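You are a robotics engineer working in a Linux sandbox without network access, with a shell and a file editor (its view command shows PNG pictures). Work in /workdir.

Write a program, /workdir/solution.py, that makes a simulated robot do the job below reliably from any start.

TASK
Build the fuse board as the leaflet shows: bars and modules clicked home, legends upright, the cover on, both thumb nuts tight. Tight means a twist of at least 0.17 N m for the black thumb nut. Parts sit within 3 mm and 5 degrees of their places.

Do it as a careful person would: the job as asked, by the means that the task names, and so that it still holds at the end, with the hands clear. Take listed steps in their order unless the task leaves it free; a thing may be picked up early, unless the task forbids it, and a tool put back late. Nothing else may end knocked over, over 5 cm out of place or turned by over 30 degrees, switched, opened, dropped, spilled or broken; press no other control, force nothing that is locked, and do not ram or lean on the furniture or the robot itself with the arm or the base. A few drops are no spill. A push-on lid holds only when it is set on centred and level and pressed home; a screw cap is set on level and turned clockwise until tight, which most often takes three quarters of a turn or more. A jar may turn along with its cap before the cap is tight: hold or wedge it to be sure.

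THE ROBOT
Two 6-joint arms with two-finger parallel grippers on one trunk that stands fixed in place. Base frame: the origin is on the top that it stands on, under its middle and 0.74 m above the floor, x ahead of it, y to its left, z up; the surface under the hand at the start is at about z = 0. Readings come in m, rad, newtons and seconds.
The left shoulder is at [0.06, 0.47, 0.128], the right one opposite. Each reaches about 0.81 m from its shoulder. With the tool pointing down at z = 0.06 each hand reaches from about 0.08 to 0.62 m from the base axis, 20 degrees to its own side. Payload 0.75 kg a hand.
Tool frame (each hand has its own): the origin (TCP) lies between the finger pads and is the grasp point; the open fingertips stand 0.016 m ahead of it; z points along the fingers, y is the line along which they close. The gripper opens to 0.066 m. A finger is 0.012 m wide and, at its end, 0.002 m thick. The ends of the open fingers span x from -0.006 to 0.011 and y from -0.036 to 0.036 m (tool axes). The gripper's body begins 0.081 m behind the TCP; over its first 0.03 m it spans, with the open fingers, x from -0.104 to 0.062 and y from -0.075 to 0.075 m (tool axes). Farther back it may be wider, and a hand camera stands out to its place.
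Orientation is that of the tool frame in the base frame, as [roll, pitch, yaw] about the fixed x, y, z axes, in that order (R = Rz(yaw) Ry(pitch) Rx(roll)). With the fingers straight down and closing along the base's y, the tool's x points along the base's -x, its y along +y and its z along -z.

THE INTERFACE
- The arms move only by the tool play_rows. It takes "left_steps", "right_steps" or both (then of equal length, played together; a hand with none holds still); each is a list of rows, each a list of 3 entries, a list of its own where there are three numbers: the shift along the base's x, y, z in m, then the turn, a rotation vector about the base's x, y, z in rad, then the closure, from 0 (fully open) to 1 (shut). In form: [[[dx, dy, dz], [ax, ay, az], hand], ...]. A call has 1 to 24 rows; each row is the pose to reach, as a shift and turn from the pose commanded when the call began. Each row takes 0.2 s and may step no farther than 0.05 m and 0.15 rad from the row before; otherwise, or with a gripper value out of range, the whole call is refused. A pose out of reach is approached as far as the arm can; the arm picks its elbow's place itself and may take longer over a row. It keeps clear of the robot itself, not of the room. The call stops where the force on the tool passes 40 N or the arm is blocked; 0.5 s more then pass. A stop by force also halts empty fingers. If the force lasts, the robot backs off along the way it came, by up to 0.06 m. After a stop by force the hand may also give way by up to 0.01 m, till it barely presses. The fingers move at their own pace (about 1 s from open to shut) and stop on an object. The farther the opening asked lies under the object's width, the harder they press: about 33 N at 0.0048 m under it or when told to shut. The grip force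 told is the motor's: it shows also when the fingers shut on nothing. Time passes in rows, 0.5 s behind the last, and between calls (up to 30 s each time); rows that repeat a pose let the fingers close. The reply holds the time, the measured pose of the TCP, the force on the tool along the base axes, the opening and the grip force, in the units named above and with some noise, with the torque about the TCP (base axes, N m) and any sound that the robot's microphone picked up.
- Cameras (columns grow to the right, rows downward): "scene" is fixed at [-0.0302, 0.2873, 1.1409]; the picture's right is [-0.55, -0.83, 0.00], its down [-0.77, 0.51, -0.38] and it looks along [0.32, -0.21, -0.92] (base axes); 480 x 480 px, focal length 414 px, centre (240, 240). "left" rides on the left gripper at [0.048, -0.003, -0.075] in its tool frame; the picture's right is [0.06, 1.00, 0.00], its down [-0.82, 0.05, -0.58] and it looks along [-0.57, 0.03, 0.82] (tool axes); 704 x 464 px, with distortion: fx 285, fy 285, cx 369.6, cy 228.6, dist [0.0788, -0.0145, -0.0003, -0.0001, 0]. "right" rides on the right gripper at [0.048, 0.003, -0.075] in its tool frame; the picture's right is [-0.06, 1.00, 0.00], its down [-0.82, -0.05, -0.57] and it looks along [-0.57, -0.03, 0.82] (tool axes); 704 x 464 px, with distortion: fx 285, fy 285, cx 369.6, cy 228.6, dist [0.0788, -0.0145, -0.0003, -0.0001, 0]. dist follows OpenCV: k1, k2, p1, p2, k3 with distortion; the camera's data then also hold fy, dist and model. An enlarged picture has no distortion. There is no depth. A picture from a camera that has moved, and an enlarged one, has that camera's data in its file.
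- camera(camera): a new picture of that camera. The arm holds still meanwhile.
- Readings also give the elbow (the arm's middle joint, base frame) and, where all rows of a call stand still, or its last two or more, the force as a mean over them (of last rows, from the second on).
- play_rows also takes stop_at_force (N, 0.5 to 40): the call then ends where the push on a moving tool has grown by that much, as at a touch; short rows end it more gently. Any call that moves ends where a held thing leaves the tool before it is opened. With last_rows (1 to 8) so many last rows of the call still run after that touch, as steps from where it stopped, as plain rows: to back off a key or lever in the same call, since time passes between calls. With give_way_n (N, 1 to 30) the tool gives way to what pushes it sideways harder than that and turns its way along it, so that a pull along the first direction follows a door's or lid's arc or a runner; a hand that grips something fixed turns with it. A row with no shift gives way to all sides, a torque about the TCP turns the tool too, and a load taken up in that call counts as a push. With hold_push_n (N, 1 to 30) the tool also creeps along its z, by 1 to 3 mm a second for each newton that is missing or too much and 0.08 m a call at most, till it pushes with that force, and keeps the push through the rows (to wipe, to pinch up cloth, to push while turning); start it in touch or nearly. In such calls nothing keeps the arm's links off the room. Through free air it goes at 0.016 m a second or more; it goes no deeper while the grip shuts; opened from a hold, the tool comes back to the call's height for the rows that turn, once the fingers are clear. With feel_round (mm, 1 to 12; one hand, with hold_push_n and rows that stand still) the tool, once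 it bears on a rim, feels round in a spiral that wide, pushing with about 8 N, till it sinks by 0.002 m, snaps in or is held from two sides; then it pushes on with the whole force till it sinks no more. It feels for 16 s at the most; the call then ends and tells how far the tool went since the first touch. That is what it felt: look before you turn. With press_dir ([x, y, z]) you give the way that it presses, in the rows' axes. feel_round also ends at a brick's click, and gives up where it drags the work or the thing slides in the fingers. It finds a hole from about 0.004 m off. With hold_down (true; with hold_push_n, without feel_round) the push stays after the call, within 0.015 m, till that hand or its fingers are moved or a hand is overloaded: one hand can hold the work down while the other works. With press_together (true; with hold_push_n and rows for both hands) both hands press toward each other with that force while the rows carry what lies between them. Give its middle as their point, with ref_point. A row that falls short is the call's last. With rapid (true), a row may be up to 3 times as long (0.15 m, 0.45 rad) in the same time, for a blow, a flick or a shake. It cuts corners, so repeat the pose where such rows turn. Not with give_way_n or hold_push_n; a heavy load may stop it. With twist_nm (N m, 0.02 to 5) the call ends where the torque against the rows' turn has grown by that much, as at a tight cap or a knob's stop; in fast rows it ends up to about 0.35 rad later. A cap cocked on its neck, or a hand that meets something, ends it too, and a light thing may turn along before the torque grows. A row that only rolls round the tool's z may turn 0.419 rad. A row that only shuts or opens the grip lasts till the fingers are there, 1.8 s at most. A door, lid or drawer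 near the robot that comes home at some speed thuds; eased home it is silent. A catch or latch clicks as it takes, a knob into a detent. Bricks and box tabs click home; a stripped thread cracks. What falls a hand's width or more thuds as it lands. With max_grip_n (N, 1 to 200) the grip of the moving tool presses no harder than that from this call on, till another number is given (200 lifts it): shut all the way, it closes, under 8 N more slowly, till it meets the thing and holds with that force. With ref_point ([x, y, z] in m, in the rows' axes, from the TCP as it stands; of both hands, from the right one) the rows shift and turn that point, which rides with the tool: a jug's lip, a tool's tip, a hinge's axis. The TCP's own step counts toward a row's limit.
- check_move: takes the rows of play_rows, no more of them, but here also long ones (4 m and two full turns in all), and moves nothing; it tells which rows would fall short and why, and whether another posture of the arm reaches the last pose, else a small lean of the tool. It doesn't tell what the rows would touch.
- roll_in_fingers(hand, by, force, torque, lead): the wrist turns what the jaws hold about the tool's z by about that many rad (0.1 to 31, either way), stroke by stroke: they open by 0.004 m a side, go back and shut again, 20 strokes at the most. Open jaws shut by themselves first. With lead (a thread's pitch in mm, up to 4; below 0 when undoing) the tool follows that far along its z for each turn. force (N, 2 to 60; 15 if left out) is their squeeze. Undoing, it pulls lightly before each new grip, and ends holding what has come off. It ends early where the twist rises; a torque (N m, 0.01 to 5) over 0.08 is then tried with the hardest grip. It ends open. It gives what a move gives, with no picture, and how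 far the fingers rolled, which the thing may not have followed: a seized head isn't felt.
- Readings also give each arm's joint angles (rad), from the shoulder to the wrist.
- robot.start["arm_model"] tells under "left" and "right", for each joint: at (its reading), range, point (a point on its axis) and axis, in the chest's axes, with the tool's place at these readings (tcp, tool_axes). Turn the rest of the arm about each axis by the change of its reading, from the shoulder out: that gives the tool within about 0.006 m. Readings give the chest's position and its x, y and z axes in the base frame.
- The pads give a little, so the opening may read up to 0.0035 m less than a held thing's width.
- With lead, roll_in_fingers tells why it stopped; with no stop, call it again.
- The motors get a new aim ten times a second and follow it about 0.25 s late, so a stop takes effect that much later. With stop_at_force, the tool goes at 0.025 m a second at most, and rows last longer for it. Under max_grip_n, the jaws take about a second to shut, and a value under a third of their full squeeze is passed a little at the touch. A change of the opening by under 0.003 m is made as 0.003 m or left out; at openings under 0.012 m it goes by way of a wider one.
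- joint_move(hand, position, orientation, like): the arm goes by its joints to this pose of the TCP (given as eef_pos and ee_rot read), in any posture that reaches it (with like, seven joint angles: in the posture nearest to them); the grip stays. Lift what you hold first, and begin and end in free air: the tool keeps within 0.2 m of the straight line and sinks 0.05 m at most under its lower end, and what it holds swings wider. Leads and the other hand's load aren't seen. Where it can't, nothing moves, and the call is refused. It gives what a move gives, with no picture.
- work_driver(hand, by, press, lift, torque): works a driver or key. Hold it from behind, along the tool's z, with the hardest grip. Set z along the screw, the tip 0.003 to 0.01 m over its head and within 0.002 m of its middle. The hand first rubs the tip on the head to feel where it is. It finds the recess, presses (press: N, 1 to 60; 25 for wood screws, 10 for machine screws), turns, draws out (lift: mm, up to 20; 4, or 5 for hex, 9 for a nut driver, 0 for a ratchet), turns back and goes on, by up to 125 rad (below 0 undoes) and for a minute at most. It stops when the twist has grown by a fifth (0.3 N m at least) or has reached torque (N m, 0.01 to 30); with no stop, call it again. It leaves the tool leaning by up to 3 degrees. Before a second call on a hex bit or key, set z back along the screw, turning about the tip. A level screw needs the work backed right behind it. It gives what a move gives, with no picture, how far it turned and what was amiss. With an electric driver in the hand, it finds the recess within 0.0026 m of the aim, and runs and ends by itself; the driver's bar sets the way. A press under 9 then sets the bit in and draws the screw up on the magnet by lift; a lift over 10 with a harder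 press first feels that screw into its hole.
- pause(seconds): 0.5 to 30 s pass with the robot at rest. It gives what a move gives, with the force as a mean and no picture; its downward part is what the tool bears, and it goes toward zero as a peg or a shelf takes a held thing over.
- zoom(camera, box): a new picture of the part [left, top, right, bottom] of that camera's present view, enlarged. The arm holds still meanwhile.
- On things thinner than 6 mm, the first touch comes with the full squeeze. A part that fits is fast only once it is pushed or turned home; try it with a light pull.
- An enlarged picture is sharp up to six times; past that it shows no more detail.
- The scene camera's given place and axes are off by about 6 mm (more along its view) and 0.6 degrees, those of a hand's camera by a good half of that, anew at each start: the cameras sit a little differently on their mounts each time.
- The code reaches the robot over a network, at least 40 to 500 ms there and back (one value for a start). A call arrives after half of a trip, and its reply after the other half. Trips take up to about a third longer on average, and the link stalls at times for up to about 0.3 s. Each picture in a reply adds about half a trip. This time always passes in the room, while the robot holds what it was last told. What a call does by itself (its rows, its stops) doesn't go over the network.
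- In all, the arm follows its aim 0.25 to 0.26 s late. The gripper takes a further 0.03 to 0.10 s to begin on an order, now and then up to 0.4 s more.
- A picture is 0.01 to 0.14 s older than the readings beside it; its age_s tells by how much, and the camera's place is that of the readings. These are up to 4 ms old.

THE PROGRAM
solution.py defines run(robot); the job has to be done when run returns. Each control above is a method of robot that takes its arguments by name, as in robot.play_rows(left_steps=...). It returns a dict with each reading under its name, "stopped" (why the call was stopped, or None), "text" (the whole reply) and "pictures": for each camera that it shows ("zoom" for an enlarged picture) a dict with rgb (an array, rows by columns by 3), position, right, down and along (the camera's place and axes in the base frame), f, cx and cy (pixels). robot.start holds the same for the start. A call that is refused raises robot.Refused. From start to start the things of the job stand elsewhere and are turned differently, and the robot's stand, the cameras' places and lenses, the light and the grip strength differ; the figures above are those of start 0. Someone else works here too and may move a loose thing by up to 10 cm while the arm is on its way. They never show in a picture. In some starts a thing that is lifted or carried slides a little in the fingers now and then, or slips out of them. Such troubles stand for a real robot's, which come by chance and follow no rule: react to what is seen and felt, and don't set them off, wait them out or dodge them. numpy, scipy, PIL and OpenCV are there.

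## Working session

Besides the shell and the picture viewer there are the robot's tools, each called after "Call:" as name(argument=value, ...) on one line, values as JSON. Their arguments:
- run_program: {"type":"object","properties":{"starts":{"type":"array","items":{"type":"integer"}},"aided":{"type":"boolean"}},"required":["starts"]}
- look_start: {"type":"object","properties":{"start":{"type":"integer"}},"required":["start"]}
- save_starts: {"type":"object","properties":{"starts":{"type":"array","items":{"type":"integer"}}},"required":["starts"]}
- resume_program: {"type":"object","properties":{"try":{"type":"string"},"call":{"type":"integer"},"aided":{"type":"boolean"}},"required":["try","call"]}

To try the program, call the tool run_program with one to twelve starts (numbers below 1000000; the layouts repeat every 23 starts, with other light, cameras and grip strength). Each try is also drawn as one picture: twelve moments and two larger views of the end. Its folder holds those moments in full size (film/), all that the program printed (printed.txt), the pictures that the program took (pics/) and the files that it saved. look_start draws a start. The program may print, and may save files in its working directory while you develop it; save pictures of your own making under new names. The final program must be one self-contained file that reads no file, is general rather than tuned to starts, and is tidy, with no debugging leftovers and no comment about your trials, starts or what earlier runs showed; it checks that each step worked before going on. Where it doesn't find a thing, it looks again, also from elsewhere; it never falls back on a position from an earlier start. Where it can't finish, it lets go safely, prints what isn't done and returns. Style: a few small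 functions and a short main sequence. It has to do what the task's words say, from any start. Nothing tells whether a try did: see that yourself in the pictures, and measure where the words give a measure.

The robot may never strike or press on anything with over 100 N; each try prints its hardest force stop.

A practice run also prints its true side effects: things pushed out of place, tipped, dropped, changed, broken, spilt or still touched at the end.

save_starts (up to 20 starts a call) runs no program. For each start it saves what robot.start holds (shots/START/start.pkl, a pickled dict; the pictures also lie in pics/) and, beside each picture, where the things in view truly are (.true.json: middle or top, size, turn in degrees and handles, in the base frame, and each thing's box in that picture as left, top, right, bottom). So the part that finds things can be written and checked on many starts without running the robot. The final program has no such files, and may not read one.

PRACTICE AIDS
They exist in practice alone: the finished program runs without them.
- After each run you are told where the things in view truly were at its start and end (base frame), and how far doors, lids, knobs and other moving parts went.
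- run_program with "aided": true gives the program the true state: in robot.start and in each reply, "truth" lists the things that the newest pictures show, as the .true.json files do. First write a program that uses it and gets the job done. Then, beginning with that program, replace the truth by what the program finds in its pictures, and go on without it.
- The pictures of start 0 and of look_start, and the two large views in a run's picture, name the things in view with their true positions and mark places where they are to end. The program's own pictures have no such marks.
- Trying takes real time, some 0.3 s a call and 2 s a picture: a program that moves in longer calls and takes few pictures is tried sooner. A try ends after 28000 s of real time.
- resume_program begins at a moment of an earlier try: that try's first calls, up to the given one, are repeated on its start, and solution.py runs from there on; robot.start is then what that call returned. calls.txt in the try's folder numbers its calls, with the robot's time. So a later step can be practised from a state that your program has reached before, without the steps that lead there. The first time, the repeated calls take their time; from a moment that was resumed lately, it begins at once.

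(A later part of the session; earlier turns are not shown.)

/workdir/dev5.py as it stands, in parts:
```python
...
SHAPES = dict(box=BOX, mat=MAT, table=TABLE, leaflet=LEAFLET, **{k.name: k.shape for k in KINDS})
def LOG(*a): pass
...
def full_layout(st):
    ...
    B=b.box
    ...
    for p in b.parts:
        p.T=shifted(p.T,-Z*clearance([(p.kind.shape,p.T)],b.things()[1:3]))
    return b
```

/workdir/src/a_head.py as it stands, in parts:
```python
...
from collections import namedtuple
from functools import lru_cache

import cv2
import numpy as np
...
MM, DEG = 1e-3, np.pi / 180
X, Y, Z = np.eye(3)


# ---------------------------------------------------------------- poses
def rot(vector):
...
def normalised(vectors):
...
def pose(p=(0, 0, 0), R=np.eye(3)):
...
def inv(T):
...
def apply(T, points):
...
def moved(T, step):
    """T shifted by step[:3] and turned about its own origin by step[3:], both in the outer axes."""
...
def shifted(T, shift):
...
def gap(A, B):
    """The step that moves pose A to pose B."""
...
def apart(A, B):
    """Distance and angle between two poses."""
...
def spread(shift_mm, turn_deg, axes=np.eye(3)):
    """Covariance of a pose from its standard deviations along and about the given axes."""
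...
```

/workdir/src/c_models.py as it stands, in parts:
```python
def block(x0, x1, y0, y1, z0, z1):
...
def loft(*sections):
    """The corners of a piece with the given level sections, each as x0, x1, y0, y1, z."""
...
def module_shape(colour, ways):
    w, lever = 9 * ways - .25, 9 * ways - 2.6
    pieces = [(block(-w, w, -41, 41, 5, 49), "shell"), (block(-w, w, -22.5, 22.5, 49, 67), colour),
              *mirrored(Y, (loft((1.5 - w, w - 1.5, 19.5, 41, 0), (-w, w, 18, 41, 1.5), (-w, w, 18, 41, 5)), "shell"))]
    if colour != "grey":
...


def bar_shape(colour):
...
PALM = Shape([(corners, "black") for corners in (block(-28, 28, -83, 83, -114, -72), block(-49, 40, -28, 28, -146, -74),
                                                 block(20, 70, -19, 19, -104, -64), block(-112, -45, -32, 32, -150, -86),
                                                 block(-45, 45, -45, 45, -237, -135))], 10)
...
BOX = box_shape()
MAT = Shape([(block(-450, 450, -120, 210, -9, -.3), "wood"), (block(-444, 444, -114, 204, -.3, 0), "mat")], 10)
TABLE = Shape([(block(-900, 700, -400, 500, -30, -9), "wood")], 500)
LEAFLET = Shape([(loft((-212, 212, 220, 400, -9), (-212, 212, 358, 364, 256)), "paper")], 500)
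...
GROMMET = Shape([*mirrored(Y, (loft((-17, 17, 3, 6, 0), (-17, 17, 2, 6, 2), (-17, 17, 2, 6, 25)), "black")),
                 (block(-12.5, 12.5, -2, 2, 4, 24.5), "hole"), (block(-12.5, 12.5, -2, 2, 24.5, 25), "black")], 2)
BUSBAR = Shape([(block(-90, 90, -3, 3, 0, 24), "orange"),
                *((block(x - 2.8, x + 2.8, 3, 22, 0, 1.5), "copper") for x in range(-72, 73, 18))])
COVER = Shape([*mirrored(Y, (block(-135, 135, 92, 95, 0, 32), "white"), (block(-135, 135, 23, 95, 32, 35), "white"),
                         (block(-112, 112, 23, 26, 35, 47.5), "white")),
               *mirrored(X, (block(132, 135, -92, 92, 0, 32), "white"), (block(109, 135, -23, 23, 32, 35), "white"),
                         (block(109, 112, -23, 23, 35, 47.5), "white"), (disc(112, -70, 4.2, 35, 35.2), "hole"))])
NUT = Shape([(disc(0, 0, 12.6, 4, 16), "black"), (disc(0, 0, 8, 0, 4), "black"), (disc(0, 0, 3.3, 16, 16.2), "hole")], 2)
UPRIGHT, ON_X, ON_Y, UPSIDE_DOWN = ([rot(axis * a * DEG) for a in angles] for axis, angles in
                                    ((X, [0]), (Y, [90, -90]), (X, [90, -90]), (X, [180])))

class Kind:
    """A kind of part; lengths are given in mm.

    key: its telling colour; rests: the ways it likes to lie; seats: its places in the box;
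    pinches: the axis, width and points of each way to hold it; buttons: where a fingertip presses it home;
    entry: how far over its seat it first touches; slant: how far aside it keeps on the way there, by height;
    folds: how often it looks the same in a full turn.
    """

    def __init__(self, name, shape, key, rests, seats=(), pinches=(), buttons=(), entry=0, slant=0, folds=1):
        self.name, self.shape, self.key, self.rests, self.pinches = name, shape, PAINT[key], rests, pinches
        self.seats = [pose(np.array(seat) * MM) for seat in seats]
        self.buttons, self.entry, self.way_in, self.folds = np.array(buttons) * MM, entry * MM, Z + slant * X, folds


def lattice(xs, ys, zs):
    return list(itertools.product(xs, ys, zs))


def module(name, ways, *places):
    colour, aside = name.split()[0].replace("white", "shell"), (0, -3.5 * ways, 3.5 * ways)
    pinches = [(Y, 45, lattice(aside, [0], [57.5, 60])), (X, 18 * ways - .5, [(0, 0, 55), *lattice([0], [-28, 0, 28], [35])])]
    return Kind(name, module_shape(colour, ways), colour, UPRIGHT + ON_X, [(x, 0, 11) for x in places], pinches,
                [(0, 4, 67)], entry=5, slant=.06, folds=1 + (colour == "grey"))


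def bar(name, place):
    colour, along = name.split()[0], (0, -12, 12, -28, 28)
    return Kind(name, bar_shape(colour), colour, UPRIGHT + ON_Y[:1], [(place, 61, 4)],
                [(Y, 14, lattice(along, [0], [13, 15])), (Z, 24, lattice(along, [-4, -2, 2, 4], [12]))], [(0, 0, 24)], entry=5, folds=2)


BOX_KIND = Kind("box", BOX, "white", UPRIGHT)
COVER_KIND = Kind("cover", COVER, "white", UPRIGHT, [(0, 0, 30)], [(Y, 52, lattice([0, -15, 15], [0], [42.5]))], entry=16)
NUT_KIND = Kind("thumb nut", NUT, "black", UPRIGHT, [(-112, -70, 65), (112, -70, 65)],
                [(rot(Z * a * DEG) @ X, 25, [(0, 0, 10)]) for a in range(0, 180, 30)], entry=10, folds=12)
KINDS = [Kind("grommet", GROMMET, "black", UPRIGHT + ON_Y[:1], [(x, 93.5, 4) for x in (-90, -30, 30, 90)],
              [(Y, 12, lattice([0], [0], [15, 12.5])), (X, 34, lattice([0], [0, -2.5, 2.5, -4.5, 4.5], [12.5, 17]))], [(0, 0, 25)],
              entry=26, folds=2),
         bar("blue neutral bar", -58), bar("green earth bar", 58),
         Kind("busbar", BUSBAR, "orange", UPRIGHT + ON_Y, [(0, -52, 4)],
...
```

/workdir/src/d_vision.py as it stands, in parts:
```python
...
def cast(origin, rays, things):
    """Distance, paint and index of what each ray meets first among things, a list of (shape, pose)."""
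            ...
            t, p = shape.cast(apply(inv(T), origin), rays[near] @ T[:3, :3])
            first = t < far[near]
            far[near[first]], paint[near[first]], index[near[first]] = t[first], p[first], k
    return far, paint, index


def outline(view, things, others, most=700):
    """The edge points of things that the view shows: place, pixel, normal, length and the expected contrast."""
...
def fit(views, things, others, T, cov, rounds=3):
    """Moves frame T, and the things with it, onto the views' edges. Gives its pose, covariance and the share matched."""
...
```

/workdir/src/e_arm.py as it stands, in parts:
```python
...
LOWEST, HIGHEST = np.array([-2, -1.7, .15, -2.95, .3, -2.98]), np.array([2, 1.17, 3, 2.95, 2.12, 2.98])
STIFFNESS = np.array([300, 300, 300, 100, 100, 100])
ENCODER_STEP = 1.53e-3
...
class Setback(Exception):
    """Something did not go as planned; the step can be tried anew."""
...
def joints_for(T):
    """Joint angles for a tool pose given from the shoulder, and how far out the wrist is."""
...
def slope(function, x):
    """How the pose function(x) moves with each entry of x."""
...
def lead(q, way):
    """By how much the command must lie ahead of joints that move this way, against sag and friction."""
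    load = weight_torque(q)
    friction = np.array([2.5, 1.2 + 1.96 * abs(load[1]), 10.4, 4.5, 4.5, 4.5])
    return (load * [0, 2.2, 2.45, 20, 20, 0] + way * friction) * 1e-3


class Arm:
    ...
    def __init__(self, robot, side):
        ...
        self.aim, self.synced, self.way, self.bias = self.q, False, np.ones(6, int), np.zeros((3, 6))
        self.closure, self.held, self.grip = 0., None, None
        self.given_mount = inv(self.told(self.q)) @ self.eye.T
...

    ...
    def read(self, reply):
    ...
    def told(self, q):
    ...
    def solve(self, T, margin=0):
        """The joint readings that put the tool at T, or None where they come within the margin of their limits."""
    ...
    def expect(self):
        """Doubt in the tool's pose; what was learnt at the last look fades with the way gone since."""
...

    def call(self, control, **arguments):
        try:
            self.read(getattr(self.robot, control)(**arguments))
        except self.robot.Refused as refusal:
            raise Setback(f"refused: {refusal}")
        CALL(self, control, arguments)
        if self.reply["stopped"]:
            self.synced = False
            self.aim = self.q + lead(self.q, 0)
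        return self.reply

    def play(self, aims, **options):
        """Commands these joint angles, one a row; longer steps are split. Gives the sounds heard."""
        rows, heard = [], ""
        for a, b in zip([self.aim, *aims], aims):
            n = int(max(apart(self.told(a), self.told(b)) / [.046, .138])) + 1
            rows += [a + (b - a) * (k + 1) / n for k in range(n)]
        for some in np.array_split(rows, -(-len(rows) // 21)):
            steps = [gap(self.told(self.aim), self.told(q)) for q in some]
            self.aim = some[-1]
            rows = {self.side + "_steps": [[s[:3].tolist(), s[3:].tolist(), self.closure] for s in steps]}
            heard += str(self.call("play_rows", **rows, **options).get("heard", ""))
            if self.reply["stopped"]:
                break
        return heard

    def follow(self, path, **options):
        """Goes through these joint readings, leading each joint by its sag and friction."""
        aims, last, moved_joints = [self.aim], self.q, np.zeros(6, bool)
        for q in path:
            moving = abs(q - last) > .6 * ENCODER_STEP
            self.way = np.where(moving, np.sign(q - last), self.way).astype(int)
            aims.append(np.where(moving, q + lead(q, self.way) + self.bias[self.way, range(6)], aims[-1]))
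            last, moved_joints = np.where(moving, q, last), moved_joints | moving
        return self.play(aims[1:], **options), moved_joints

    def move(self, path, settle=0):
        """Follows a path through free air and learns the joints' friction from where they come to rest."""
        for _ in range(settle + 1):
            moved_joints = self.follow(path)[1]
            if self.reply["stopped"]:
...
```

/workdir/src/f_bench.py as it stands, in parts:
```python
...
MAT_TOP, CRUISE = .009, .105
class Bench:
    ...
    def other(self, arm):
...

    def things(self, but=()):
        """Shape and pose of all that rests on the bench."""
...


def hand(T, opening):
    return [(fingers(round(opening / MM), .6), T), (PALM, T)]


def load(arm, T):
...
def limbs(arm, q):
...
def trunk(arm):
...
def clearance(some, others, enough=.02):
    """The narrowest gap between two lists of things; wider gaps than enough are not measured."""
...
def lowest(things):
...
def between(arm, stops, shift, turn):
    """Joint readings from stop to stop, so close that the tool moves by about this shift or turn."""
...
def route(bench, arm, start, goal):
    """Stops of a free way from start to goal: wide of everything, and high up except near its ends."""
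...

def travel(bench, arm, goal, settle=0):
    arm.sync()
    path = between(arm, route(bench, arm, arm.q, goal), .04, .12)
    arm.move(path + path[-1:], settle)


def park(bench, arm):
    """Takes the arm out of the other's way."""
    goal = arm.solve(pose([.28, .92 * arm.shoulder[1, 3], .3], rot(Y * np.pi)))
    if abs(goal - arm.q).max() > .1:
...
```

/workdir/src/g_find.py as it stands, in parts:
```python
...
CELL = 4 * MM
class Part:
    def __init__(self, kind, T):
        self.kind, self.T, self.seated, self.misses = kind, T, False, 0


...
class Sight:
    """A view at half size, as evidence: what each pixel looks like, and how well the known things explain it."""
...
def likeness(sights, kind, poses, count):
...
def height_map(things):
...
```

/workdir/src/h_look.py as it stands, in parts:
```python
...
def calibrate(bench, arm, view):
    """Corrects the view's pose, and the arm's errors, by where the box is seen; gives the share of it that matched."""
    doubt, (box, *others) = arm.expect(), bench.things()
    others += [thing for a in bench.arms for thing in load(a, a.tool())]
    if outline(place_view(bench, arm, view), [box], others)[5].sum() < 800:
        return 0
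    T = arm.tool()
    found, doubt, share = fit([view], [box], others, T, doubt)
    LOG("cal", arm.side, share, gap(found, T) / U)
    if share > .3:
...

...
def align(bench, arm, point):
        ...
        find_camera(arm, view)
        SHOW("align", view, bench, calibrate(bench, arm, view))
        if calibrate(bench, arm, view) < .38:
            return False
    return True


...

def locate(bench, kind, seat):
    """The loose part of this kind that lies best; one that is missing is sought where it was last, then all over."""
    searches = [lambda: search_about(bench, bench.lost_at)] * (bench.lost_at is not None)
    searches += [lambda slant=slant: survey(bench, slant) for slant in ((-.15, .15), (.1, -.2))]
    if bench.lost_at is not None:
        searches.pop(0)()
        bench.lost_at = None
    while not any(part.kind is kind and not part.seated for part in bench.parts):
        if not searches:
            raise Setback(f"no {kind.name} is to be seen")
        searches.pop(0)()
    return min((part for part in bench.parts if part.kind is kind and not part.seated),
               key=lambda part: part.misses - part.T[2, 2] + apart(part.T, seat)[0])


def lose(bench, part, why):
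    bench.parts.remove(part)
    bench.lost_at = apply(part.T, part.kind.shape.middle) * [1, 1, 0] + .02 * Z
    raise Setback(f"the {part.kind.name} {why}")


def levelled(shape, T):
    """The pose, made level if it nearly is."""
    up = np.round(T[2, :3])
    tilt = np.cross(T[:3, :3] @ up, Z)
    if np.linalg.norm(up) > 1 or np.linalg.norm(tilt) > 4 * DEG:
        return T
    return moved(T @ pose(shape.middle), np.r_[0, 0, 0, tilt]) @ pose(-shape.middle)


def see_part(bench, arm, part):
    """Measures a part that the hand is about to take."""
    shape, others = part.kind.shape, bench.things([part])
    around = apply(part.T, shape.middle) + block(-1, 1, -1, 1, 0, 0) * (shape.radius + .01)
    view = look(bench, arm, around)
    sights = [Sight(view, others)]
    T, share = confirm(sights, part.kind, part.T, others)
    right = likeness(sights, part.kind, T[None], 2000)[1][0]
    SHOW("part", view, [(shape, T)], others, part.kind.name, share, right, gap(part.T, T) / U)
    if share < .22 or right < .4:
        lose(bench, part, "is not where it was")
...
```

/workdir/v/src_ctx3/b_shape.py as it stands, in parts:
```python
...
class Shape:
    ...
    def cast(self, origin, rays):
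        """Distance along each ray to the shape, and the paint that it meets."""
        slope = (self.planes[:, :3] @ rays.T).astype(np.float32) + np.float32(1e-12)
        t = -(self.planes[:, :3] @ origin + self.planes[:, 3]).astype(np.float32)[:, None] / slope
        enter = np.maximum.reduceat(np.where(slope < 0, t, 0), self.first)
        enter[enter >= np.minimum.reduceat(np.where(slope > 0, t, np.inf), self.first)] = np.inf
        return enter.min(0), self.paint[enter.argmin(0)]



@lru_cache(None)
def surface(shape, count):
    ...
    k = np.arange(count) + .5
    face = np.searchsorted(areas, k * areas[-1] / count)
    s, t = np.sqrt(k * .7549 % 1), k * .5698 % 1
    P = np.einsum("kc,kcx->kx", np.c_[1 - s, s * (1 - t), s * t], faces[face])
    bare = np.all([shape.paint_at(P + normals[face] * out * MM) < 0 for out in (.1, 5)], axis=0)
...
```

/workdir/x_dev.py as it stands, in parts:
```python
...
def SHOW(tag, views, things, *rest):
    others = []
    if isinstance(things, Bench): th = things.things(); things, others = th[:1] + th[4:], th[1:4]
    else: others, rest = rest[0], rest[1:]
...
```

```bash
cd /workdir; cp -r src /tmp/src_bak1; python - <<'E'
import re
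def sub(f,a,b,n=1):
    s=open('src/'+f).read(); assert a in s,(f,a); open('src/'+f,'w').write(s.replace(a,b) if n==0 else s.replace(a,b,n))
# shapes: cast in chunks
sub('b_shape.py','''        """Distance along each ray to the shape, and the paint that it meets."""
''','''        """Distance along each ray to the shape, and the paint that it meets."""
        if len(rays) > 2000:
            return map(np.concatenate, zip(*(self.cast(origin, some) for some in np.array_split(rays, len(rays) // 1000))))
''')
sub('b_shape.py','''self.paint[enter.argmin(0)]



@''','''self.paint[enter.argmin(0)]


@''')
sub('b_shape.py','areas[-1] / count\n','areas[-1] / count\n\n') if False else None
s=open('src/c_models.py').read()
if not s.startswith('\n\n'): open('src/c_models.py','w').write('\n'+s)
sub('c_models.py','''    pieces = [(block(-w, w, -41, 41, 5, 49), "shell"), (block(-w, w, -22.5, 22.5, 49, 67), colour),
''','''    pieces = [(loft((1 - w, w - 1, -40, 40, 5), (-w, w, -41, 41, 6), (-w, w, -41, 41, 49)), "shell"),
              (block(-w, w, -22.5, 22.5, 49, 67), colour),
''')
s=open('src/c_models.py').read()
s=s[:s.index('class Kind:')]+'''class Kind:
    """A kind of part; lengths are given in mm.

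    key: its telling colour; rests: the ways it likes to lie; seats: its places in the box;
    pinches: the axis, width and points of each way to hold it; entry: how far over its seat it first touches;
    play: how far aside it may be there if it is to click home; folds: how often it looks the same in a full turn.
    """

    def __init__(self, name, shape, key, rests, seats=(), pinches=(), entry=0, play=0, folds=1):
        self.name, self.shape, self.key, self.rests, self.pinches = name, shape, PAINT[key], rests, pinches
        self.seats = [pose(np.array(seat) * MM) for seat in seats]
        self.entry, self.play, self.folds, self.on_rail = entry * MM, play * MM, folds, shape.high[2] > .06


def lattice(xs, ys, zs):
    return list(itertools.product(xs, ys, zs))


def module(name, ways, *places):
    colour, aside = name.split()[0].replace("white", "shell"), (0, -3.5 * ways, 3.5 * ways)
    pinches = [(Y, 45, lattice(aside, [0], [57.5, 60, 62.5])), (X, 18 * ways - .5, [(0, 0, 55), *lattice([0], [-28, 0, 28], [35])])]
    return Kind(name, module_shape(colour, ways), colour, UPRIGHT + ON_X, [(x, 0, 11) for x in places], pinches,
                entry=5, play=1.3, folds=1 + (colour == "grey"))


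def bar(name, place):
    colour, along = name.split()[0], (0, -12, 12, -28, 28)
    return Kind(name, bar_shape(colour), colour, UPRIGHT + ON_Y[:1], [(place, 61, 4)],
                [(Y, 14, lattice(along, [0], [13, 15])), (Z, 24, lattice(along, [-4, -2, 2, 4], [12]))], entry=5, play=1.8, folds=2)


BOX_KIND = Kind("box", BOX, "white", UPRIGHT)
COVER_KIND = Kind("cover", COVER, "white", UPRIGHT, [(0, 0, 30)], [(Y, 52, lattice([0, -15, 15], [0], [42.5]))], entry=16)
NUT_KIND = Kind("thumb nut", NUT, "black", UPRIGHT, [(-112, -70, 65), (112, -70, 65)],
                [(rot(Z * a * DEG) @ X, 25, [(0, 0, 10)]) for a in range(0, 180, 30)], entry=10, play=1, folds=12)
KINDS = [Kind("grommet", GROMMET, "black", UPRIGHT + ON_Y[:1], [(x, 93.5, 4) for x in (-90, -30, 30, 90)],
              [(Y, 12, lattice([0], [0], [15, 12.5, 19])), (X, 34, lattice([0], [0, -2.5, 2.5, -4.5, 4.5], [12.5, 17]))],
              entry=26, folds=2),
         bar("blue neutral bar", -58), bar("green earth bar", 58),
         Kind("busbar", BUSBAR, "orange", UPRIGHT + ON_Y, [(0, -52, 4)],
              [(Y, 6, lattice([0, -20, 20], [0], [14])), (Z, 24, lattice([-9, 9, -27, 27, -45, 45], [-3, 0, 4.5], [12]))], entry=12),
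         module("red main switch", 2, -90), module("white trip switch", 2, -54), module("black breaker", 1, -27),
         module("purple breaker", 1, -9, 9), module("yellow breaker", 1, 27), module("blue breaker", 1, 45, 63),
         module("green breaker", 1, 81), module("grey blank", 1, 99), COVER_KIND, NUT_KIND]
'''
open('src/c_models.py','w').write(s)
# arm
sub('e_arm.py','''    friction = np.array([2.5, 1.2 + 1.96 * abs(load[1]), 10.4, 4.5, 4.5, 4.5])
    return (load * [0, 2.2, 2.45, 20, 20, 0] + way * friction) * 1e-3''','''    friction = np.array([1.75, .9 + 1.47 * abs(load[1]), 5.2, 2.1, 2.25, 2.7])
    return (load * [0, 2.2, 2.45, 20, 20, 0] + [0, -1.6, 2, 0, 0, 0] + way * friction) * 1e-3''')
s=open('src/e_arm.py').read()
s=s[:s.index('    def call(self')]+'''    def call(self, control, **arguments):
        try:
            self.read(getattr(self.robot, control)(**arguments))
        except self.robot.Refused as refusal:
            raise Setback(f"refused: {refusal}")
        CALL(self, control, arguments)
        self.clicked |= "snap" in str(self.reply.get("heard"))
        self.synced &= control == "play_rows" and not self.reply["stopped"]
        return self.reply

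    def sync(self):
        """Gives the arm a known command again."""
        if not self.synced:
            self.aim = self.q + lead(self.q, 0)
            T = self.told(self.aim)
            self.call("joint_move", hand=self.side, position=T[:3, 3].tolist(),
                      orientation=Rotation.from_matrix(T[:3, :3]).as_euler("xyz").tolist())
            self.synced = True

    def play(self, aims):
        """Commands these joint angles, one a row; longer steps are split."""
        self.sync()
        path = []
        for a, b in zip([self.aim, *aims], aims):
            n = int(max(apart(self.told(a), self.told(b)) / [.046, .138])) + 1
            path += [a + (b - a) * (k + 1) / n for k in range(n)]
        for some in np.array_split(path, -(-len(path) // 21)):
            steps = [gap(self.told(self.aim), self.told(q)) for q in some]
            self.aim = some[-1]
            self.call("play_rows", **{self.side + "_steps": [[s[:3].tolist(), s[3:].tolist(), self.closure] for s in steps]})
            if self.reply["stopped"]:
                raise Setback(f"the {self.side} arm was stopped: {self.reply['stopped']}")

    def follow(self, path):
        """Goes through these joint readings, leading each joint by its sag and friction. Tells which joints moved."""
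        self.sync()
        aims, last, used = [self.aim], self.q, np.zeros(6, bool)
        for q in path:
            moving = abs(q - last) > .6 * ENCODER_STEP
            self.way = np.where(moving, np.sign(q - last), self.way).astype(int)
            aims.append(np.where(moving, q + lead(q, self.way) + self.bias[self.way, range(6)], aims[-1]))
            last, used = np.where(moving, q, last), used | moving
        self.play(aims[1:])
        return used

    def move(self, path):
        """Follows a path through free air, and learns the joints' friction from where they come to rest."""
        used = self.follow(path)
        cells, lag = (self.way[used], np.flatnonzero(used)), self.aim - self.q - lead(self.q, self.way)
        self.bias[cells] += .35 * (lag[used] - self.bias[cells]).clip(-.01, .01)

    def line(self, T, step=.01):
        """Joint readings along the straight way to the tool pose T."""
        here = self.tool()
        n = int(max(apart(here, T) / [step, 5 * step])) + 1
        return [self.joints(moved(here, gap(here, T) * (k + 1) / n)) for k in range(n)]

    def joints(self, T):
        q = self.solve(T)
        if q is None:
            raise Setback(f"the {self.side} arm does not reach there")
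        return q

    def push(self, T, newtons):
        """Presses down toward the tool pose T with about this force and no pull sideways, and eases off."""
        q = self.joints(T)
        full = q + lead(q, self.way) - slope(self.told, q)[2] * newtons / STIFFNESS
        self.play([self.aim + (full - self.aim) * min(k / 6, 1) for k in range(1, 10)])
        LOG("force", self.force)
        self.relax()

    def relax(self):
        self.play([self.q + lead(self.q, 0)])

    def open_to(self, opening):
        self.sync()
        self.closure = float(np.clip(1 - opening / .066, 0, 1))
        self.play([self.aim])
'''
s=s.replace("self.closure, self.held, self.grip = 0., None, None","self.closure, self.held, self.grip, self.clicked = 0., None, None, False")
open('src/e_arm.py','w').write(s)
# bench
s=open('src/f_bench.py').read()
a=s.index('    def things(self'); b=s.index('def hand(T')
s=s[:a]+'''    def floors(self):
        return [(MAT, self.box), (TABLE, self.box)]

    def assembly(self):
        return [(BOX, self.box)] + [(part.kind.shape, part.T) for part in self.parts if part.seated]

    def loose(self, but=None):
        return [part for part in self.parts if not part.seated and part not in (but, *(arm.held for arm in self.arms))]

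    def obstacles(self, but=None):
        return self.assembly() + [(part.kind.shape, part.T) for part in self.loose(but)] + [(LEAFLET, self.box)]

    def things(self, but=None):
        """Shape and pose of all that is known to rest on the bench."""
        return [] if self.box is None else self.obstacles(but) + self.floors()


'''+s[b:]
s=s.replace('''def travel(bench, arm, goal, settle=0):
    arm.sync()
    path = between(arm, route(bench, arm, arm.q, goal), .04, .12)
    arm.move(path + path[-1:], settle)
''','''def travel(bench, arm, goal):
    path = between(arm, route(bench, arm, arm.q, goal), .04, .12)
    arm.move(path + path[-1:])
''')
s=s.replace('goal = arm.solve(pose([.28','goal = arm.joints(pose([.28')
open('src/f_bench.py','w').write(s)
# look
sub('h_look.py','''    """Corrects the view's pose, and the arm's errors, by where the box is seen; gives the share of it that matched."""
    doubt, (box, *others) = arm.expect(), bench.things()
    others += [thing for a in bench.arms for thing in load(a, a.tool())]
    if outline(place_view(bench, arm, view), [box], others)[5].sum() < 800:
        return 0
    T = arm.tool()
    found, doubt, share = fit([view], [box], others, T, doubt)
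''','''    """Corrects the view's pose, and the arm's errors, by the box and what is seated in it; gives the share matched."""
    doubt, built, T = arm.expect(), bench.assembly(), arm.tool()
    others = bench.things()[len(built):] + [thing for a in bench.arms for thing in load(a, a.tool())]
    if outline(place_view(bench, arm, view), built, others)[5].sum() < 800:
        return 0
    found, doubt, share = fit([view], built, others, T, doubt)
''')
sub('h_look.py','''        SHOW("align", view, bench, calibrate(bench, arm, view))
        if calibrate(bench, arm, view) < .38:
            return False
''','''        if calibrate(bench, arm, view) < .38:
            return False
        SHOW("align", view, bench)
''')
s=open('src/h_look.py').read()
s=s[:s.index('def locate(')]+'''def locate(bench, kind, seat):
    """The loose part of this kind that lies best; one that is missing is sought where it was last, then all over."""
    if bench.lost_at is not None:
        point, bench.lost_at = bench.lost_at, None
        search_about(bench, point)
    for slant in ((-.15, .15), (.1, -.2), None):
        parts = [part for part in bench.loose() if part.kind is kind]
        if parts:
            return min(parts, key=lambda part: part.tries - part.T[2, 2] + apart(part.T, seat)[0])
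        if slant:
            survey(bench, slant)
    raise Setback(f"no {kind.name} is to be seen")


def lose(bench, part):
    bench.parts.remove(part)
    bench.lost_at = apply(part.T, part.kind.shape.middle) * [1, 1, 0] + .02 * Z


def levelled(shape, T):
    """The pose, made level if it nearly is."""
    up = np.round(T[2, :3])
    tilt = np.cross(T[:3, :3] @ up, Z)
    if np.linalg.norm(up) > 1 or np.linalg.norm(tilt) > 4 * DEG:
        return T
    return moved(T @ pose(shape.middle), np.r_[0, 0, 0, tilt]) @ pose(-shape.middle)


def see_part(bench, arm, part):
    """Measures a part that lies before the hand."""
    shape, others = part.kind.shape, bench.things(part)
    view = look(bench, arm, apply(part.T, shape.middle) + block(-1, 1, -1, 1, 0, 0) * (shape.radius + .01))
    sights = [Sight(view, others)]
    T, share = confirm(sights, part.kind, part.T, others)
    right = likeness(sights, part.kind, T[None], 2000)[1][0]
    SHOW("part", view, [(shape, T)], others, part.kind.name, share, right, gap(part.T, T) / U)
    if share < .22 or right < .4:
        lose(bench, part)
        raise Setback(f"the {part.kind.name} is not where it was")
    part.T = T


def see_load(bench, arm):
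    """Measures where the hand is, and how its part lies in it."""
    part, view = arm.held, look(bench, arm)
    for size in (1, 4):
        cov = spread([1.5 * size, .4, 1.5 * size], [1, 2.5 * size, 1], arm.tool())
        part.T, share = fit_part([view], part.kind.shape, arm.tool() @ inv(arm.grip), bench.things(), cov)
        SHOW("load", view, [(part.kind.shape, part.T), *bench.assembly()], bench.things()[len(bench.assembly()):], part.kind.name, share, gap(inv(arm.grip), inv(arm.tool()) @ part.T) / U)
        if share > .33:
            arm.grip = inv(part.T) @ arm.tool()
            return
    raise Setback(f"the {part.kind.name} is not seen in the hand")
'''
open('src/h_look.py','w').write(s)
sub('g_find.py','self.kind, self.T, self.seated, self.misses = kind, T, False, 0','self.kind, self.T, self.seated, self.tries = kind, T, False, 0')
E
cat > src/i_plan.py <<'E'


# ---------------------------------------------------------------- planning

PAD = np.array([4, 0, 10]) * MM
Pick = namedtuple("Pick", "arm grasp opening")
Move = namedtuple("Move", "pick goal seats handover", defaults=[None])


class Grasp:
    """A way to hold a part: the tool's pose G in the part's frame, the width between the pads, and how poor it is."""

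    def __init__(self, G, width, cost=0):
        self.G, self.width, self.cost = G, width, cost


@lru_cache(None)
def grasps(kind):
    found, pad = [], PAD * [kind is not NUT_KIND, 1, 1]
    for axis, width, points in kind.pinches:
        for point, angle, y in itertools.product(np.array(points) * MM, range(0, 360, 10), (axis, -axis)):
            z = rot(axis * angle * DEG) @ (X if axis[2] else Z)
            R = np.array([np.cross(y, z), y, z]).T
            G = pose(point - R @ pad, R)
            if clearance(hand(G, (width + 4) * MM), [(kind.shape, np.eye(4))], MM) > .5 * MM:
                found.append(Grasp(G, width * MM, 15 * np.linalg.norm(point - np.array(points[0]) * MM)))
    return found


def lean(T):
    """The angle by which the tool points away from straight down."""
    return np.arccos(np.clip(-T[2, 2], -1, 1))


def strain(arm, T):
    """How near to its limits the arm is at this tool pose."""
    q = arm.solve(T, .08)
    return np.inf if q is None else .3 * (((2 * q - LOWEST - HIGHEST) / (HIGHEST - LOWEST)) ** 4).sum()


def passable(arm, poses, opening, things, margin):
    """Whether the arm can take these tool poses with its fingers this far from the things."""
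    for T in poses:
        q = arm.solve(T, .08)
        if (q is None or clearance(hand(T, opening)[:1], things, margin) < margin
                or clearance([(PALM, T), *limbs(arm, q)], things, MM) < 0 or clearance([(PALM, T)], trunk(arm)) < .012):
            return False
    return True


def hovers(T, opening):
    """The high and the low pose from which the hand looks before it goes to T."""
    low = T @ pose(-.028 * Z)
    up = Z - .6 * T[:3, 2] * [1, 1, 0]
    return shifted(low, up * max(.02, CRUISE - lowest(hand(low, opening)))), low


def over(bench, kind, target, height):
    """The part's pose at this height on its way to the target; a module comes at a slant, to lie close to the last."""
    return shifted(target, height * Z + kind.on_rail * bench.box[:3, 0] * (.07 * height - MM))


def release_opening(width):
    return max(.014, width + .005)


class Planner:
    """Seeks moves for one part, toward its seat, on the bench as it is now."""

    def __init__(self, bench, part, seat):
        self.bench, self.part, self.kind, self.shape, self.seat = bench, part, part.kind, part.kind.shape, seat
        self.obstacles, self.floors, self.things = bench.obstacles(part), bench.floors(), bench.things(part)
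        self.targets, self.insertion, self.spots = map(lru_cache(None), (self.targets, self.insertion, self.spots))

    def opening(self, arm, grasp, T):
        """How wide the hand opens to take the part at pose T by this grasp, or None if it cannot."""
        tool = shifted(T, -Z * clearance([(self.shape, T)], self.floors, 0)) @ grasp.G
        if not passable(arm, [tool], grasp.width + .01, self.floors, .7 * MM):
            return None
        for more, margin in ((.018, .003), (.012, .002), (.007, .001)):
            opening = min(.066, max(.015, grasp.width + more))
            high, low = hovers(tool, opening)
            way = [tool, tool @ pose(-.012 * Z), low, moved(low, gap(low, high) / 3), high, shifted(tool, .015 * Z), shifted(tool, .04 * Z)]
            if passable(arm, way, opening, self.obstacles, margin):
                return opening

    def picks(self, T, later=lambda arm, grasp: 0, serves=lambda arm, grasp: True):
        """The ways that serve to take the part from pose T, best first, counting what each costs later on."""
        options = [(arm, grasp) for grasp in grasps(self.kind) if lean(T @ grasp.G) < 50 * DEG
                   for arm in self.bench.arms if later(arm, grasp) < np.inf]
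        costs = [grasp.cost + lean(T @ grasp.G) + strain(arm, T @ grasp.G) + later(arm, grasp) for arm, grasp in options]
        for k in np.argsort(costs)[:np.isfinite(costs).sum()]:
            opening = serves(*options[k]) and self.opening(*options[k], T)
            if opening:
                yield Pick(*options[k], opening)

    def targets(self, arm, grasp):
        """The part's right poses at the seat, each with its cost to the arm at this grasp, best first."""
        poses = [self.seat @ pose(R=rot(Z * 2 * np.pi * k / self.kind.folds)) for k in range(self.kind.folds)]
        steep = lean(grasp.G) < (1 if self.kind is NUT_KIND else 31) * DEG
        return sorted(((1.5 * lean(grasp.G) + strain(arm, T @ grasp.G) if steep else np.inf, T) for T in poses), key=first)

    def clear_way(self, arm, grasp, target, margin):
        """Whether the hand has room to bring the part to the target and to let go there."""
        way = [over(self.bench, self.kind, target, height) @ grasp.G for height in (0, .01, .03, CRUISE - target[2, 3])]
        return all(passable(arm, way, opening, self.things, margin) for opening in (grasp.width - .003, release_opening(grasp.width)))

    def insertion(self, arm, grasp):
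        """The move's end if the arm can seat the part by this grasp: a list of one pose, else of none."""
        return next(([T] for cost, T in self.targets(arm, grasp) if cost < np.inf and self.clear_way(arm, grasp, T, MM)), [])

    def seat_is_free(self):
        return any(self.insertion(arm, grasp) for grasp in grasps(self.kind) for arm in self.bench.arms)

    def directly(self, T):
        """The move that takes the part from pose T straight to its seat, or None."""
        for pick in self.picks(T, lambda arm, grasp: self.targets(arm, grasp)[0][0], self.insertion):
            return Move(pick, self.insertion(pick.arm, pick.grasp)[0], True)

    def meeting(self, give, take):
        """A pose in the air at which the part can pass from one hand to the other, or None."""
        a, b = give.grasp.G[:3, 2], take.grasp.G[:3, 2]
        across, down, way = normalised(a - b), normalised(a + b), -Y * np.sign(give.arm.shoulder[1, 3])
        R = np.array([way, -Z, np.cross(way, -Z)]).T @ np.array([across, down, np.cross(across, down)])
        middle = (give.grasp.G[:3, 3] + take.grasp.G[:3, 3]) / 2
        poses = [pose([x, y, .15], rot(Z * yaw) @ rot(Y * tip) @ R) @ pose(-middle)
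                 for x, y, yaw, tip in itertools.product((.25, .31), (-.03, .03), (0, -.4, .4), (0, -.3, .3))]
        for T in sorted(poses, key=lambda T: sum(strain(pick.arm, T @ pick.grasp.G) for pick in (give, take))):
            if all(passable(pick.arm, [T @ pick.grasp.G @ pose(-back * Z) for back in (0, .07)], pick.opening, self.things, .015)
                   for pick in (give, take)):
                return T

    def by_hands(self, T):
        """The move that takes the part from pose T and passes it to the hand that seats it, or None."""
        pairs = []
        for give in itertools.islice(self.picks(T, lambda arm, grasp: -grasp.cost), 40):
            arm = self.bench.other(give.arm)
            for grasp in grasps(self.kind):
                if abs(give.grasp.G[:3, 2] @ grasp.G[:3, 2]) < .6 and self.insertion(arm, grasp):
                    take = Pick(arm, grasp, min(.066, grasp.width + .016))
                    room = clearance(hand(give.grasp.G, give.opening), hand(grasp.G, take.opening), .014)
                    cost = grasp.cost + self.targets(arm, grasp)[0][0] + lean(T @ give.grasp.G) / 2 - 60 * room
                    pairs += [(cost, give, take)] * int(room > .006)
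        for _, give, take in sorted(pairs, key=first)[:40]:
            place = self.meeting(give, take)
            if place is not None:
                return Move(give, self.insertion(take.arm, take.grasp)[0], True, (take, place))

    def spots(self):
        """Level points of the bench with room for the part: the roomiest, and those on its way, first."""
        heights, found = height_map(self.things + trunk(self.bench.arms[0])), []
        room = sum(cv2.distanceTransform(np.uint8(abs(heights - level) < 2 * MM), cv2.DIST_L2, 5) for level in (0, MAT_TOP))
        spots, room = np.c_[np.mgrid[0:.7:CELL, -.7:.7:CELL].reshape(2, -1).T, heights.ravel()], room.ravel() * CELL
        merit = room.clip(0, max(.05, self.shape.radius)) - .08 * np.linalg.norm(spots - (self.part.T + self.seat)[:3, 3] / 2, axis=1)
        merit[(room < min(self.shape.radius, .025)) | (abs(spots[:, :2] - [.31, .03]) > [.19, .45]).any(1)] = -np.inf
        while len(found) < 8 and merit.max() > -np.inf:
            found.append(spots[merit.argmax()])
            merit[np.linalg.norm(spots - found[-1], axis=1) < .06] = -np.inf
        return found

    def resting_places(self, arm, grasp, rests):
        """Poses on the bench, in one of these rests, at which the arm can leave the part that it holds by this grasp."""
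        options, rests = [], [R for R in rests if lean(pose(R=R) @ grasp.G) < 62 * DEG]
        for R, spot in itertools.product(rests, self.spots()):
            foot = pose(-R @ self.shape.middle * [1, 1, 0] - (self.shape.frame @ R[2]).min() * Z, R)
            poses = [pose(spot, rot(Z * yaw * DEG)) @ foot for yaw in range(0, 360, 30)]
            options += enumerate(sorted(poses, key=lambda T: strain(arm, T @ grasp.G)))
        for _, T in sorted(options, key=first):
            tool = T @ grasp.G
            way = [tool, shifted(tool, .03 * Z), shifted(tool, CRUISE * Z), tool @ pose(-.03 * Z)]
            if (passable(arm, way, min(.066, grasp.width + .012), self.things, .002)
                    and clearance([(self.shape, T)], self.floors) > -MM and clearance([(self.shape, T)], self.obstacles) > .008):
                yield T

    def by_the_bench(self, T, rests, onward):
        """The move that takes the part from pose T and leaves it in one of these rests, where onward finds a next move."""
        def later(arm, grasp):
            least = min(lean(pose(R=R) @ grasp.G) for R in rests)
            return 1.2 * least if least < 62 * DEG else np.inf

        moves = (Move(pick, place, False) for pick in itertools.islice(self.picks(T, later), 5)
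                 for place in itertools.islice(self.resting_places(pick.arm, pick.grasp, rests), 20))
        return next((move for move in itertools.islice(moves, 30) if onward(move.goal)), None)

    def soon(self, T):
        return self.directly(T) or self.by_the_bench(T, UPRIGHT, self.directly) or self.by_hands(T)

    def next_move(self):
        """The first move on the shortest way from where the part lies to its seat, or None."""
        return self.soon(self.part.T) or self.by_the_bench(self.part.T, self.kind.rests[::-1], self.soon)

    def pushes(self, way):
        """Arms and tool poses from which the shut fingertips can shove the part by this shift."""
        part = [(self.shape, self.part.T)]
        start = apply(self.part.T, self.shape.middle) * [1, 1, 0] + Z * (lowest(part) + .004)
        poses = [pose(start, rot(tilt) @ rot(Z * yaw * DEG) @ rot(Y * np.pi)) @ pose([-.004, 0, -.015]) for yaw in range(0, 360, 30)
                 for tilt in [0 * Z] + [rot(Z * a * DEG) @ X * size for a in range(0, 360, 45) for size in (.3, .6)]]
        for cost, arm, T in sorted(((lean(T) + strain(arm, T), arm, T) for arm in self.bench.arms for T in poses), key=first):
            behind = (shifted(T, -normalised(way) * back) for back in np.arange(.008, self.shape.radius + .03, .003) if cost < np.inf)
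            T = next((T for T in behind if clearance(hand(T, 0), part, .002) >= .002), None)
            if T is not None and passable(arm, [T, shifted(T, way / 2), shifted(T, way), *hovers(T, 0)], 0, self.things, MM):
                yield arm, T

    def next_shove(self):
        """The arm, its pose and the shift by which a part that cannot be taken is shoved to where it can, or None."""
        options = []
        for heading, length in itertools.product(range(0, 360, 20), (.02, .04)):
            way = rot(Z * heading * DEG) @ X * length
            halfway, after = ([(self.shape, shifted(self.part.T, way * share + .003 * Z))] for share in (.5, 1))
            if clearance(halfway + after, self.things, 0) >= 0:
                room = clearance(after, self.obstacles, .04) - .2 * np.linalg.norm(after[0][1][:2, 3] - [.3, .03])
                options.append((-room - any(self.picks(shifted(self.part.T, way))), way))
        return next(((arm, T, way) for _, way in sorted(options, key=first) for arm, T in self.pushes(way)), None)
E
python - <<'E'
s=open('/workdir/src/a_head.py').read()
s=s.replace("from functools import lru_cache\n","from functools import lru_cache\nfrom operator import itemgetter\n").replace("X, Y, Z = np.eye(3)\n","X, Y, Z = np.eye(3)\nfirst = itemgetter(0)\n")
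open('/workdir/src/a_head.py','w').write(s)
s=open('/workdir/src/d_vision.py').read()
s=s.replace("""            first = t < far[near]
            far[near[first]], paint[near[first]], index[near[first]] = t[first], p[first], k""","""            ahead = t < far[near]
            far[near[ahead]], paint[near[ahead]], index[near[ahead]] = t[ahead], p[ahead], k""")
open('/workdir/src/d_vision.py','w').write(s)
s=open('/workdir/dev5.py').read()
s=s.replace("b.things()[1:3]","b.floors()")
open('/workdir/dev5.py','w').write(s)
s=open('/workdir/x_dev.py').read()
s=s.replace("th = things.things(); things, others = th[:1] + th[4:], th[1:4]","th = things.things(); things, others = th[:-3], th[-3:]")
open('/workdir/x_dev.py','w').write(s)
E
cat > t33.py <<'E'
from dev5 import *
def desc(p,T): return '%s %.0f/%.0f w%.0f o%.0f %s'%(p.arm.side[0],lean(T@p.grasp.G)/DEG,lean(p.grasp.G)/DEG,p.grasp.width/MM,p.opening/MM,','.join('%.0f'%x for x in apply(p.grasp.G,PAD)/MM))
for st in sys.argv[1:]:
    b=full_layout(int(st)); out=[]; t0=time.time()
    for kind in KINDS:
        for seat in kind.seats:
            seat=b.box@seat; t=time.time()
            if not any(p.kind is kind and not p.seated for p in b.parts): continue
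            part=locate(b,kind,seat); s='%s@%.0f,%.0f%s:'%(kind.name[:7],*part.T[:2,3]/MM,'' if part.T[2,2]>.9 else 'L'); n=0
            for k in range(6):
                P=Planner(b,part,seat)
                if not P.seat_is_free():
                    o=min(b.loose(part),key=lambda p:clearance([(p.kind.shape,p.T)],[(kind.shape,seat)],.2)); Q=Planner(b,o,o.T); n+=5
                    m=Q.by_the_bench(o.T,o.kind.rests,lambda T:apart(T,seat)[0]>.1)
                    if m: s+=' ASIDE '+o.kind.name; o.T=m.goal; continue
                    w=Q.next_shove()
                    if not w: s+=' BLOCKED!!!'; break
                    s+=' SHOVE '+o.kind.name; o.T=shifted(o.T,w[2]); continue
                m=P.next_move()
                if not m:
                    w=P.next_shove(); n+=5
                    if not w: s+=' NONE!!!'; break
                    s+=' SHOVE %s %.0f %s'%(w[0].side[0],lean(w[1])/DEG,(w[2][:2]/MM).round()); part.T=shifted(part.T,w[2]); continue
                s+=' ['+desc(m.pick,part.T)
                if m.handover: s+=' => '+desc(m.handover[0],m.goal); n+=1
                if not m.seats: s+=' to %.0f,%.0f%s'%(*m.goal[:2,3]/MM,'' if m.goal[2,2]>.9 else 'L'); n+=1
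                s+=']'; part.T=m.goal
                if m.seats: break
            if n>int(os.environ.get('N',0)) or time.time()-t>20: out.append(s+' %.0fs'%(time.time()-t))
            part.T,part.seated=seat,True
    print(st,'%.0fs'%(time.time()-t0),'\n   '.join(['']+out),flush=True)
E
export OMP_NUM_THREADS=1; (N=2 timeout 550 python t33.py 0 1 2 3 4 5 6 7 8 10 11 > v/p1.txt 2>&1 &  N=2 timeout 550 python t33.py 12 13 14 15 16 17 18 19 20 21 22 > v/p2.txt 2>&1; wait); cat v/p1.txt v/p2.txt
```

```text
0 13s 
1 24s 
   green e@444,97L: SHOVE l 17 [ 20. -35.] [l 15/90 w24 o42 -28,4,12 => r 0/0 w14 o30 28,0,13] 14s
2 12s 
3 27s 
   green e@421,-28L: SHOVE r 17 [ 7. 39.] [l 10/90 w24 o31 28,4,12 => r 0/0 w14 o30 -28,0,13] 19s
4 53s 
   thumb n@431,-1: SHOVE r 17 [-3. 20.] SHOVE l 17 [-3. 20.] NONE!!! 44s
5 13s 
6 8s 
7 20s 
8 28s 
   white t@418,-183L: SHOVE r 0 [-10.  17.] [r 0/90 w45 o57 7,0,62 to 113,-27L] [r 30/60 w45 o63 0,0,58 to 132,-56] [l 0/0 w45 o63 0,0,58] 6s
10 14s 
   white t@373,-140L: SHOVE r 17 [38. 14.] [r 0/90 w45 o52 7,0,62 to 105,17L] [r 30/60 w45 o63 0,0,58 to 260,-152] [r 30/30 w45 o63 0,0,60] 5s
11 16s 
   red mai@193,-136L: SHOVE r 17 [-38.  14.] [r 0/90 w45 o63 7,0,62 => l 0/0 w36 o52 0,0,55] 5s
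12 33s 
   busbar@448,-227: SHOVE r 0 [ 20. -35.] [r 0/0 w6 o24 20,0,14] 8s
13 23s 
   green e@444,17L: SHOVE l 17 [  3. -20.] [l 21/90 w24 o31 -28,4,12 => r 0/0 w14 o30 12,0,13] 16s
14 13s 
15 12s 
16 11s 
17 19s 
   thumb n@496,30: SHOVE l 17 [-38. -14.] [l 20/20 w25 o37 -2,-3,11 to 348,180] [l 0/0 w25 o32 -3,2,10] 5s
18 12s 
19 158s 
   thumb n@440,22: SHOVE l 17 [ 20. -35.] [l 30/30 w25 o43 -3,-2,12 to 348,216] [l 0/0 w25 o32 0,4,10] 9s
   thumb n@476,175: SHOVE l 0 [ -7. -39.] SHOVE l 0 [ -7. -39.] SHOVE l 0 [ -7. -39.] SHOVE l 0 [  3. -20.] [r 30/30 w25 o32 0,3,12 to 344,-148] [r 0/0 w25 o43 -2,-3,10] 127s
20 14s 
21 19s 
   green e@480,-21: SHOVE r 17 [-31.  26.] [l 20/20 w14 o32 0,0,15] 12s
22 11s 
```

```bash
cd /workdir; wc -l src/*; grep -n "def \|^class " src/i_plan.py | head -50; export OMP_NUM_THREADS=1; cat > t34.py <<'E'
from dev5 import *
import dev5, collections
NM={id(s):n for n,s in SHAPES.items()}
WHY=collections.Counter()
def passable2(arm, poses, opening, things, margin):
    for k,T in enumerate(poses):
        q = arm.solve(T, .08)
        if q is None: WHY[arm.side[0],k,'ik',tuple(np.flatnonzero(((qq:=joints_for(inv(arm.shoulder)@T))[0]<LOWEST+.08)|(qq[0]>HIGHEST-.08)).tolist()),bool(qq[1]>.58)]+=1; return False
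        for th in things:
            if clearance(hand(T, opening)[:1], [th], margin) < margin: WHY[arm.side[0],k,'fing',NM[id(th[0])],margin]+=1; return False
            if clearance([(PALM, T), *limbs(arm, q)], [th], MM) < 0: WHY[arm.side[0],k,'palm',NM[id(th[0])]]+=1; return False
        if clearance([(PALM, T)], trunk(arm)) < .012: WHY[arm.side[0],k,'trunk']+=1; return False
    WHY['ok']+=1
    return True
dev5.passable=passable2
for a in sys.argv[1:]:
    st,name,*idx=a.split(':')
    b=full_layout(int(st))
    kind=[k for k in KINDS if k.name.startswith(name)][0]; seat=b.box@kind.seats[0]
    b.parts=[p for p in b.parts if KINDS.index(p.kind)>=KINDS.index(kind)]
    for k in KINDS[:KINDS.index(kind)]:
        for S in k.seats: b.parts+=[Part(k,b.box@S)]; b.parts[-1].seated=True
    part=[p for p in b.parts if p.kind is kind]; part=max(part,key=lambda p:p.T[0,3]) if not idx else min(part,key=lambda p:abs(p.T[1,3]*1000-float(idx[0])))
    WHY.clear(); P=list(Planner(b,part,seat).picks(part.T)); print(a,(part.T[:3,3]/MM).round(),(part.T[2,:3]).round(2),'picks',len(P),[(k,v) for k,v in WHY.most_common(12) if k[-1] not in (.003,.002)])
    print('   ',sorted(set((p.arm.side[0],round(p.grasp.width/MM),round(lean(p.grasp.G)/DEG)) for p in P)))
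E
python t34.py 4:thumb:0 17:thumb:30 19:thumb:22 19:thumb:175 21:"green e"
```

```text
   73 src/a_head.py
   79 src/b_shape.py
  137 src/c_models.py
  152 src/d_vision.py
  199 src/e_arm.py
  122 src/f_bench.py
  241 src/g_find.py
  202 src/h_look.py
  213 src/i_plan.py
  172 src/j_work.py
 1590 total
10:class Grasp:
13:    def __init__(self, G, width, cost=0):
18:def grasps(kind):
30:def lean(T):
35:def strain(arm, T):
41:def passable(arm, poses, opening, things, margin):
51:def hovers(T, opening):
58:def over(bench, kind, target, height):
63:def release_opening(width):
67:class Planner:
70:    def __init__(self, bench, part, seat):
75:    def opening(self, arm, grasp, T):
87:    def picks(self, T, later=lambda arm, grasp: 0, serves=lambda arm, grasp: True):
97:    def targets(self, arm, grasp):
103:    def clear_way(self, arm, grasp, target, margin):
108:    def insertion(self, arm, grasp):
112:    def seat_is_free(self):
115:    def directly(self, T):
120:    def meeting(self, give, take):
133:    def by_hands(self, T):
149:    def spots(self):
161:    def resting_places(self, arm, grasp, rests):
175:    def by_the_bench(self, T, rests, onward):
177:        def later(arm, grasp):
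185:    def soon(self, T):
188:    def next_move(self):
192:    def pushes(self, way):
204:    def next_shove(self):
4:thumb:0 [431.  -1.   9.] [ 0. -0.  1.] picks 0 [('ok', 33), (('l', 0, 'fing', 'mat', 0.0007), 17), (('l', 0, 'fing', 'box', 0.001), 12), (('r', 0, 'fing', 'mat', 0.0007), 12), (('r', 0, 'fing', 'box', 0.001), 11), (('r', 0, 'fing', 'grommet', 0.001), 3)]
    []
17:thumb:30 [496.  30.   9.] [-0.  0.  1.] picks 1 [('ok', 16), (('l', 0, 'fing', 'mat', 0.0007), 13), (('l', 0, 'palm', 'leaflet'), 9), (('r', 0, 'fing', 'mat', 0.0007), 8), (('l', 0, 'palm', 'cover'), 6), (('l', 0, 'palm', 'blue neutral bar'), 6), (('l', 0, 'palm', 'white trip switch'), 3), (('l', 0, 'palm', 'red main switch'), 3), (('r', 0, 'palm', 'cover'), 3), (('r', 0, 'palm', 'blue neutral bar'), 3), (('l', 0, 'palm', 'mat'), 3), (('r', 0, 'palm', 'grommet'), 3)]
    [('r', 25, 30)]
19:thumb:22 [440.  22.   9.] [ 0. -0.  1.] picks 0 [('ok', 32), (('l', 0, 'fing', 'mat', 0.0007), 19), (('l', 0, 'fing', 'cover', 0.001), 11), (('r', 0, 'fing', 'mat', 0.0007), 10), (('l', 0, 'palm', 'black breaker'), 6), (('l', 0, 'palm', 'leaflet'), 5), (('l', 0, 'fing', 'box', 0.001), 5)]
    []
19:thumb:175 [476. 175.   9.] [-0. -0.  1.] picks 30 [('ok', 86), (('l', 0, 'palm', 'leaflet'), 32), (('l', 0, 'fing', 'mat', 0.0007), 27), (('l', 4, 'ik', (), True), 12), (('l', 0, 'palm', 'cover'), 9), (('l', 0, 'palm', 'box'), 8), (('l', 0, 'palm', 'red main switch'), 3), (('l', 3, 'ik', (), True), 3), (('l', 0, 'palm', 'mat'), 3), (('l', 4, 'ik', (5,), False), 2)]
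    [('l', 25, 0), ('l', 25, 10), ('l', 25, 20), ('l', 25, 30), ('l', 25, 40)]
21:green e [480. -21.   9.] [0. 0. 1.] picks 0 [(('r', 0, 'palm', 'leaflet'), 186), (('l', 0, 'palm', 'leaflet'), 96), ('ok', 95), (('r', 0, 'palm', 'mat'), 10), (('r', 1, 'ik', (), False), 3)]
    []
```

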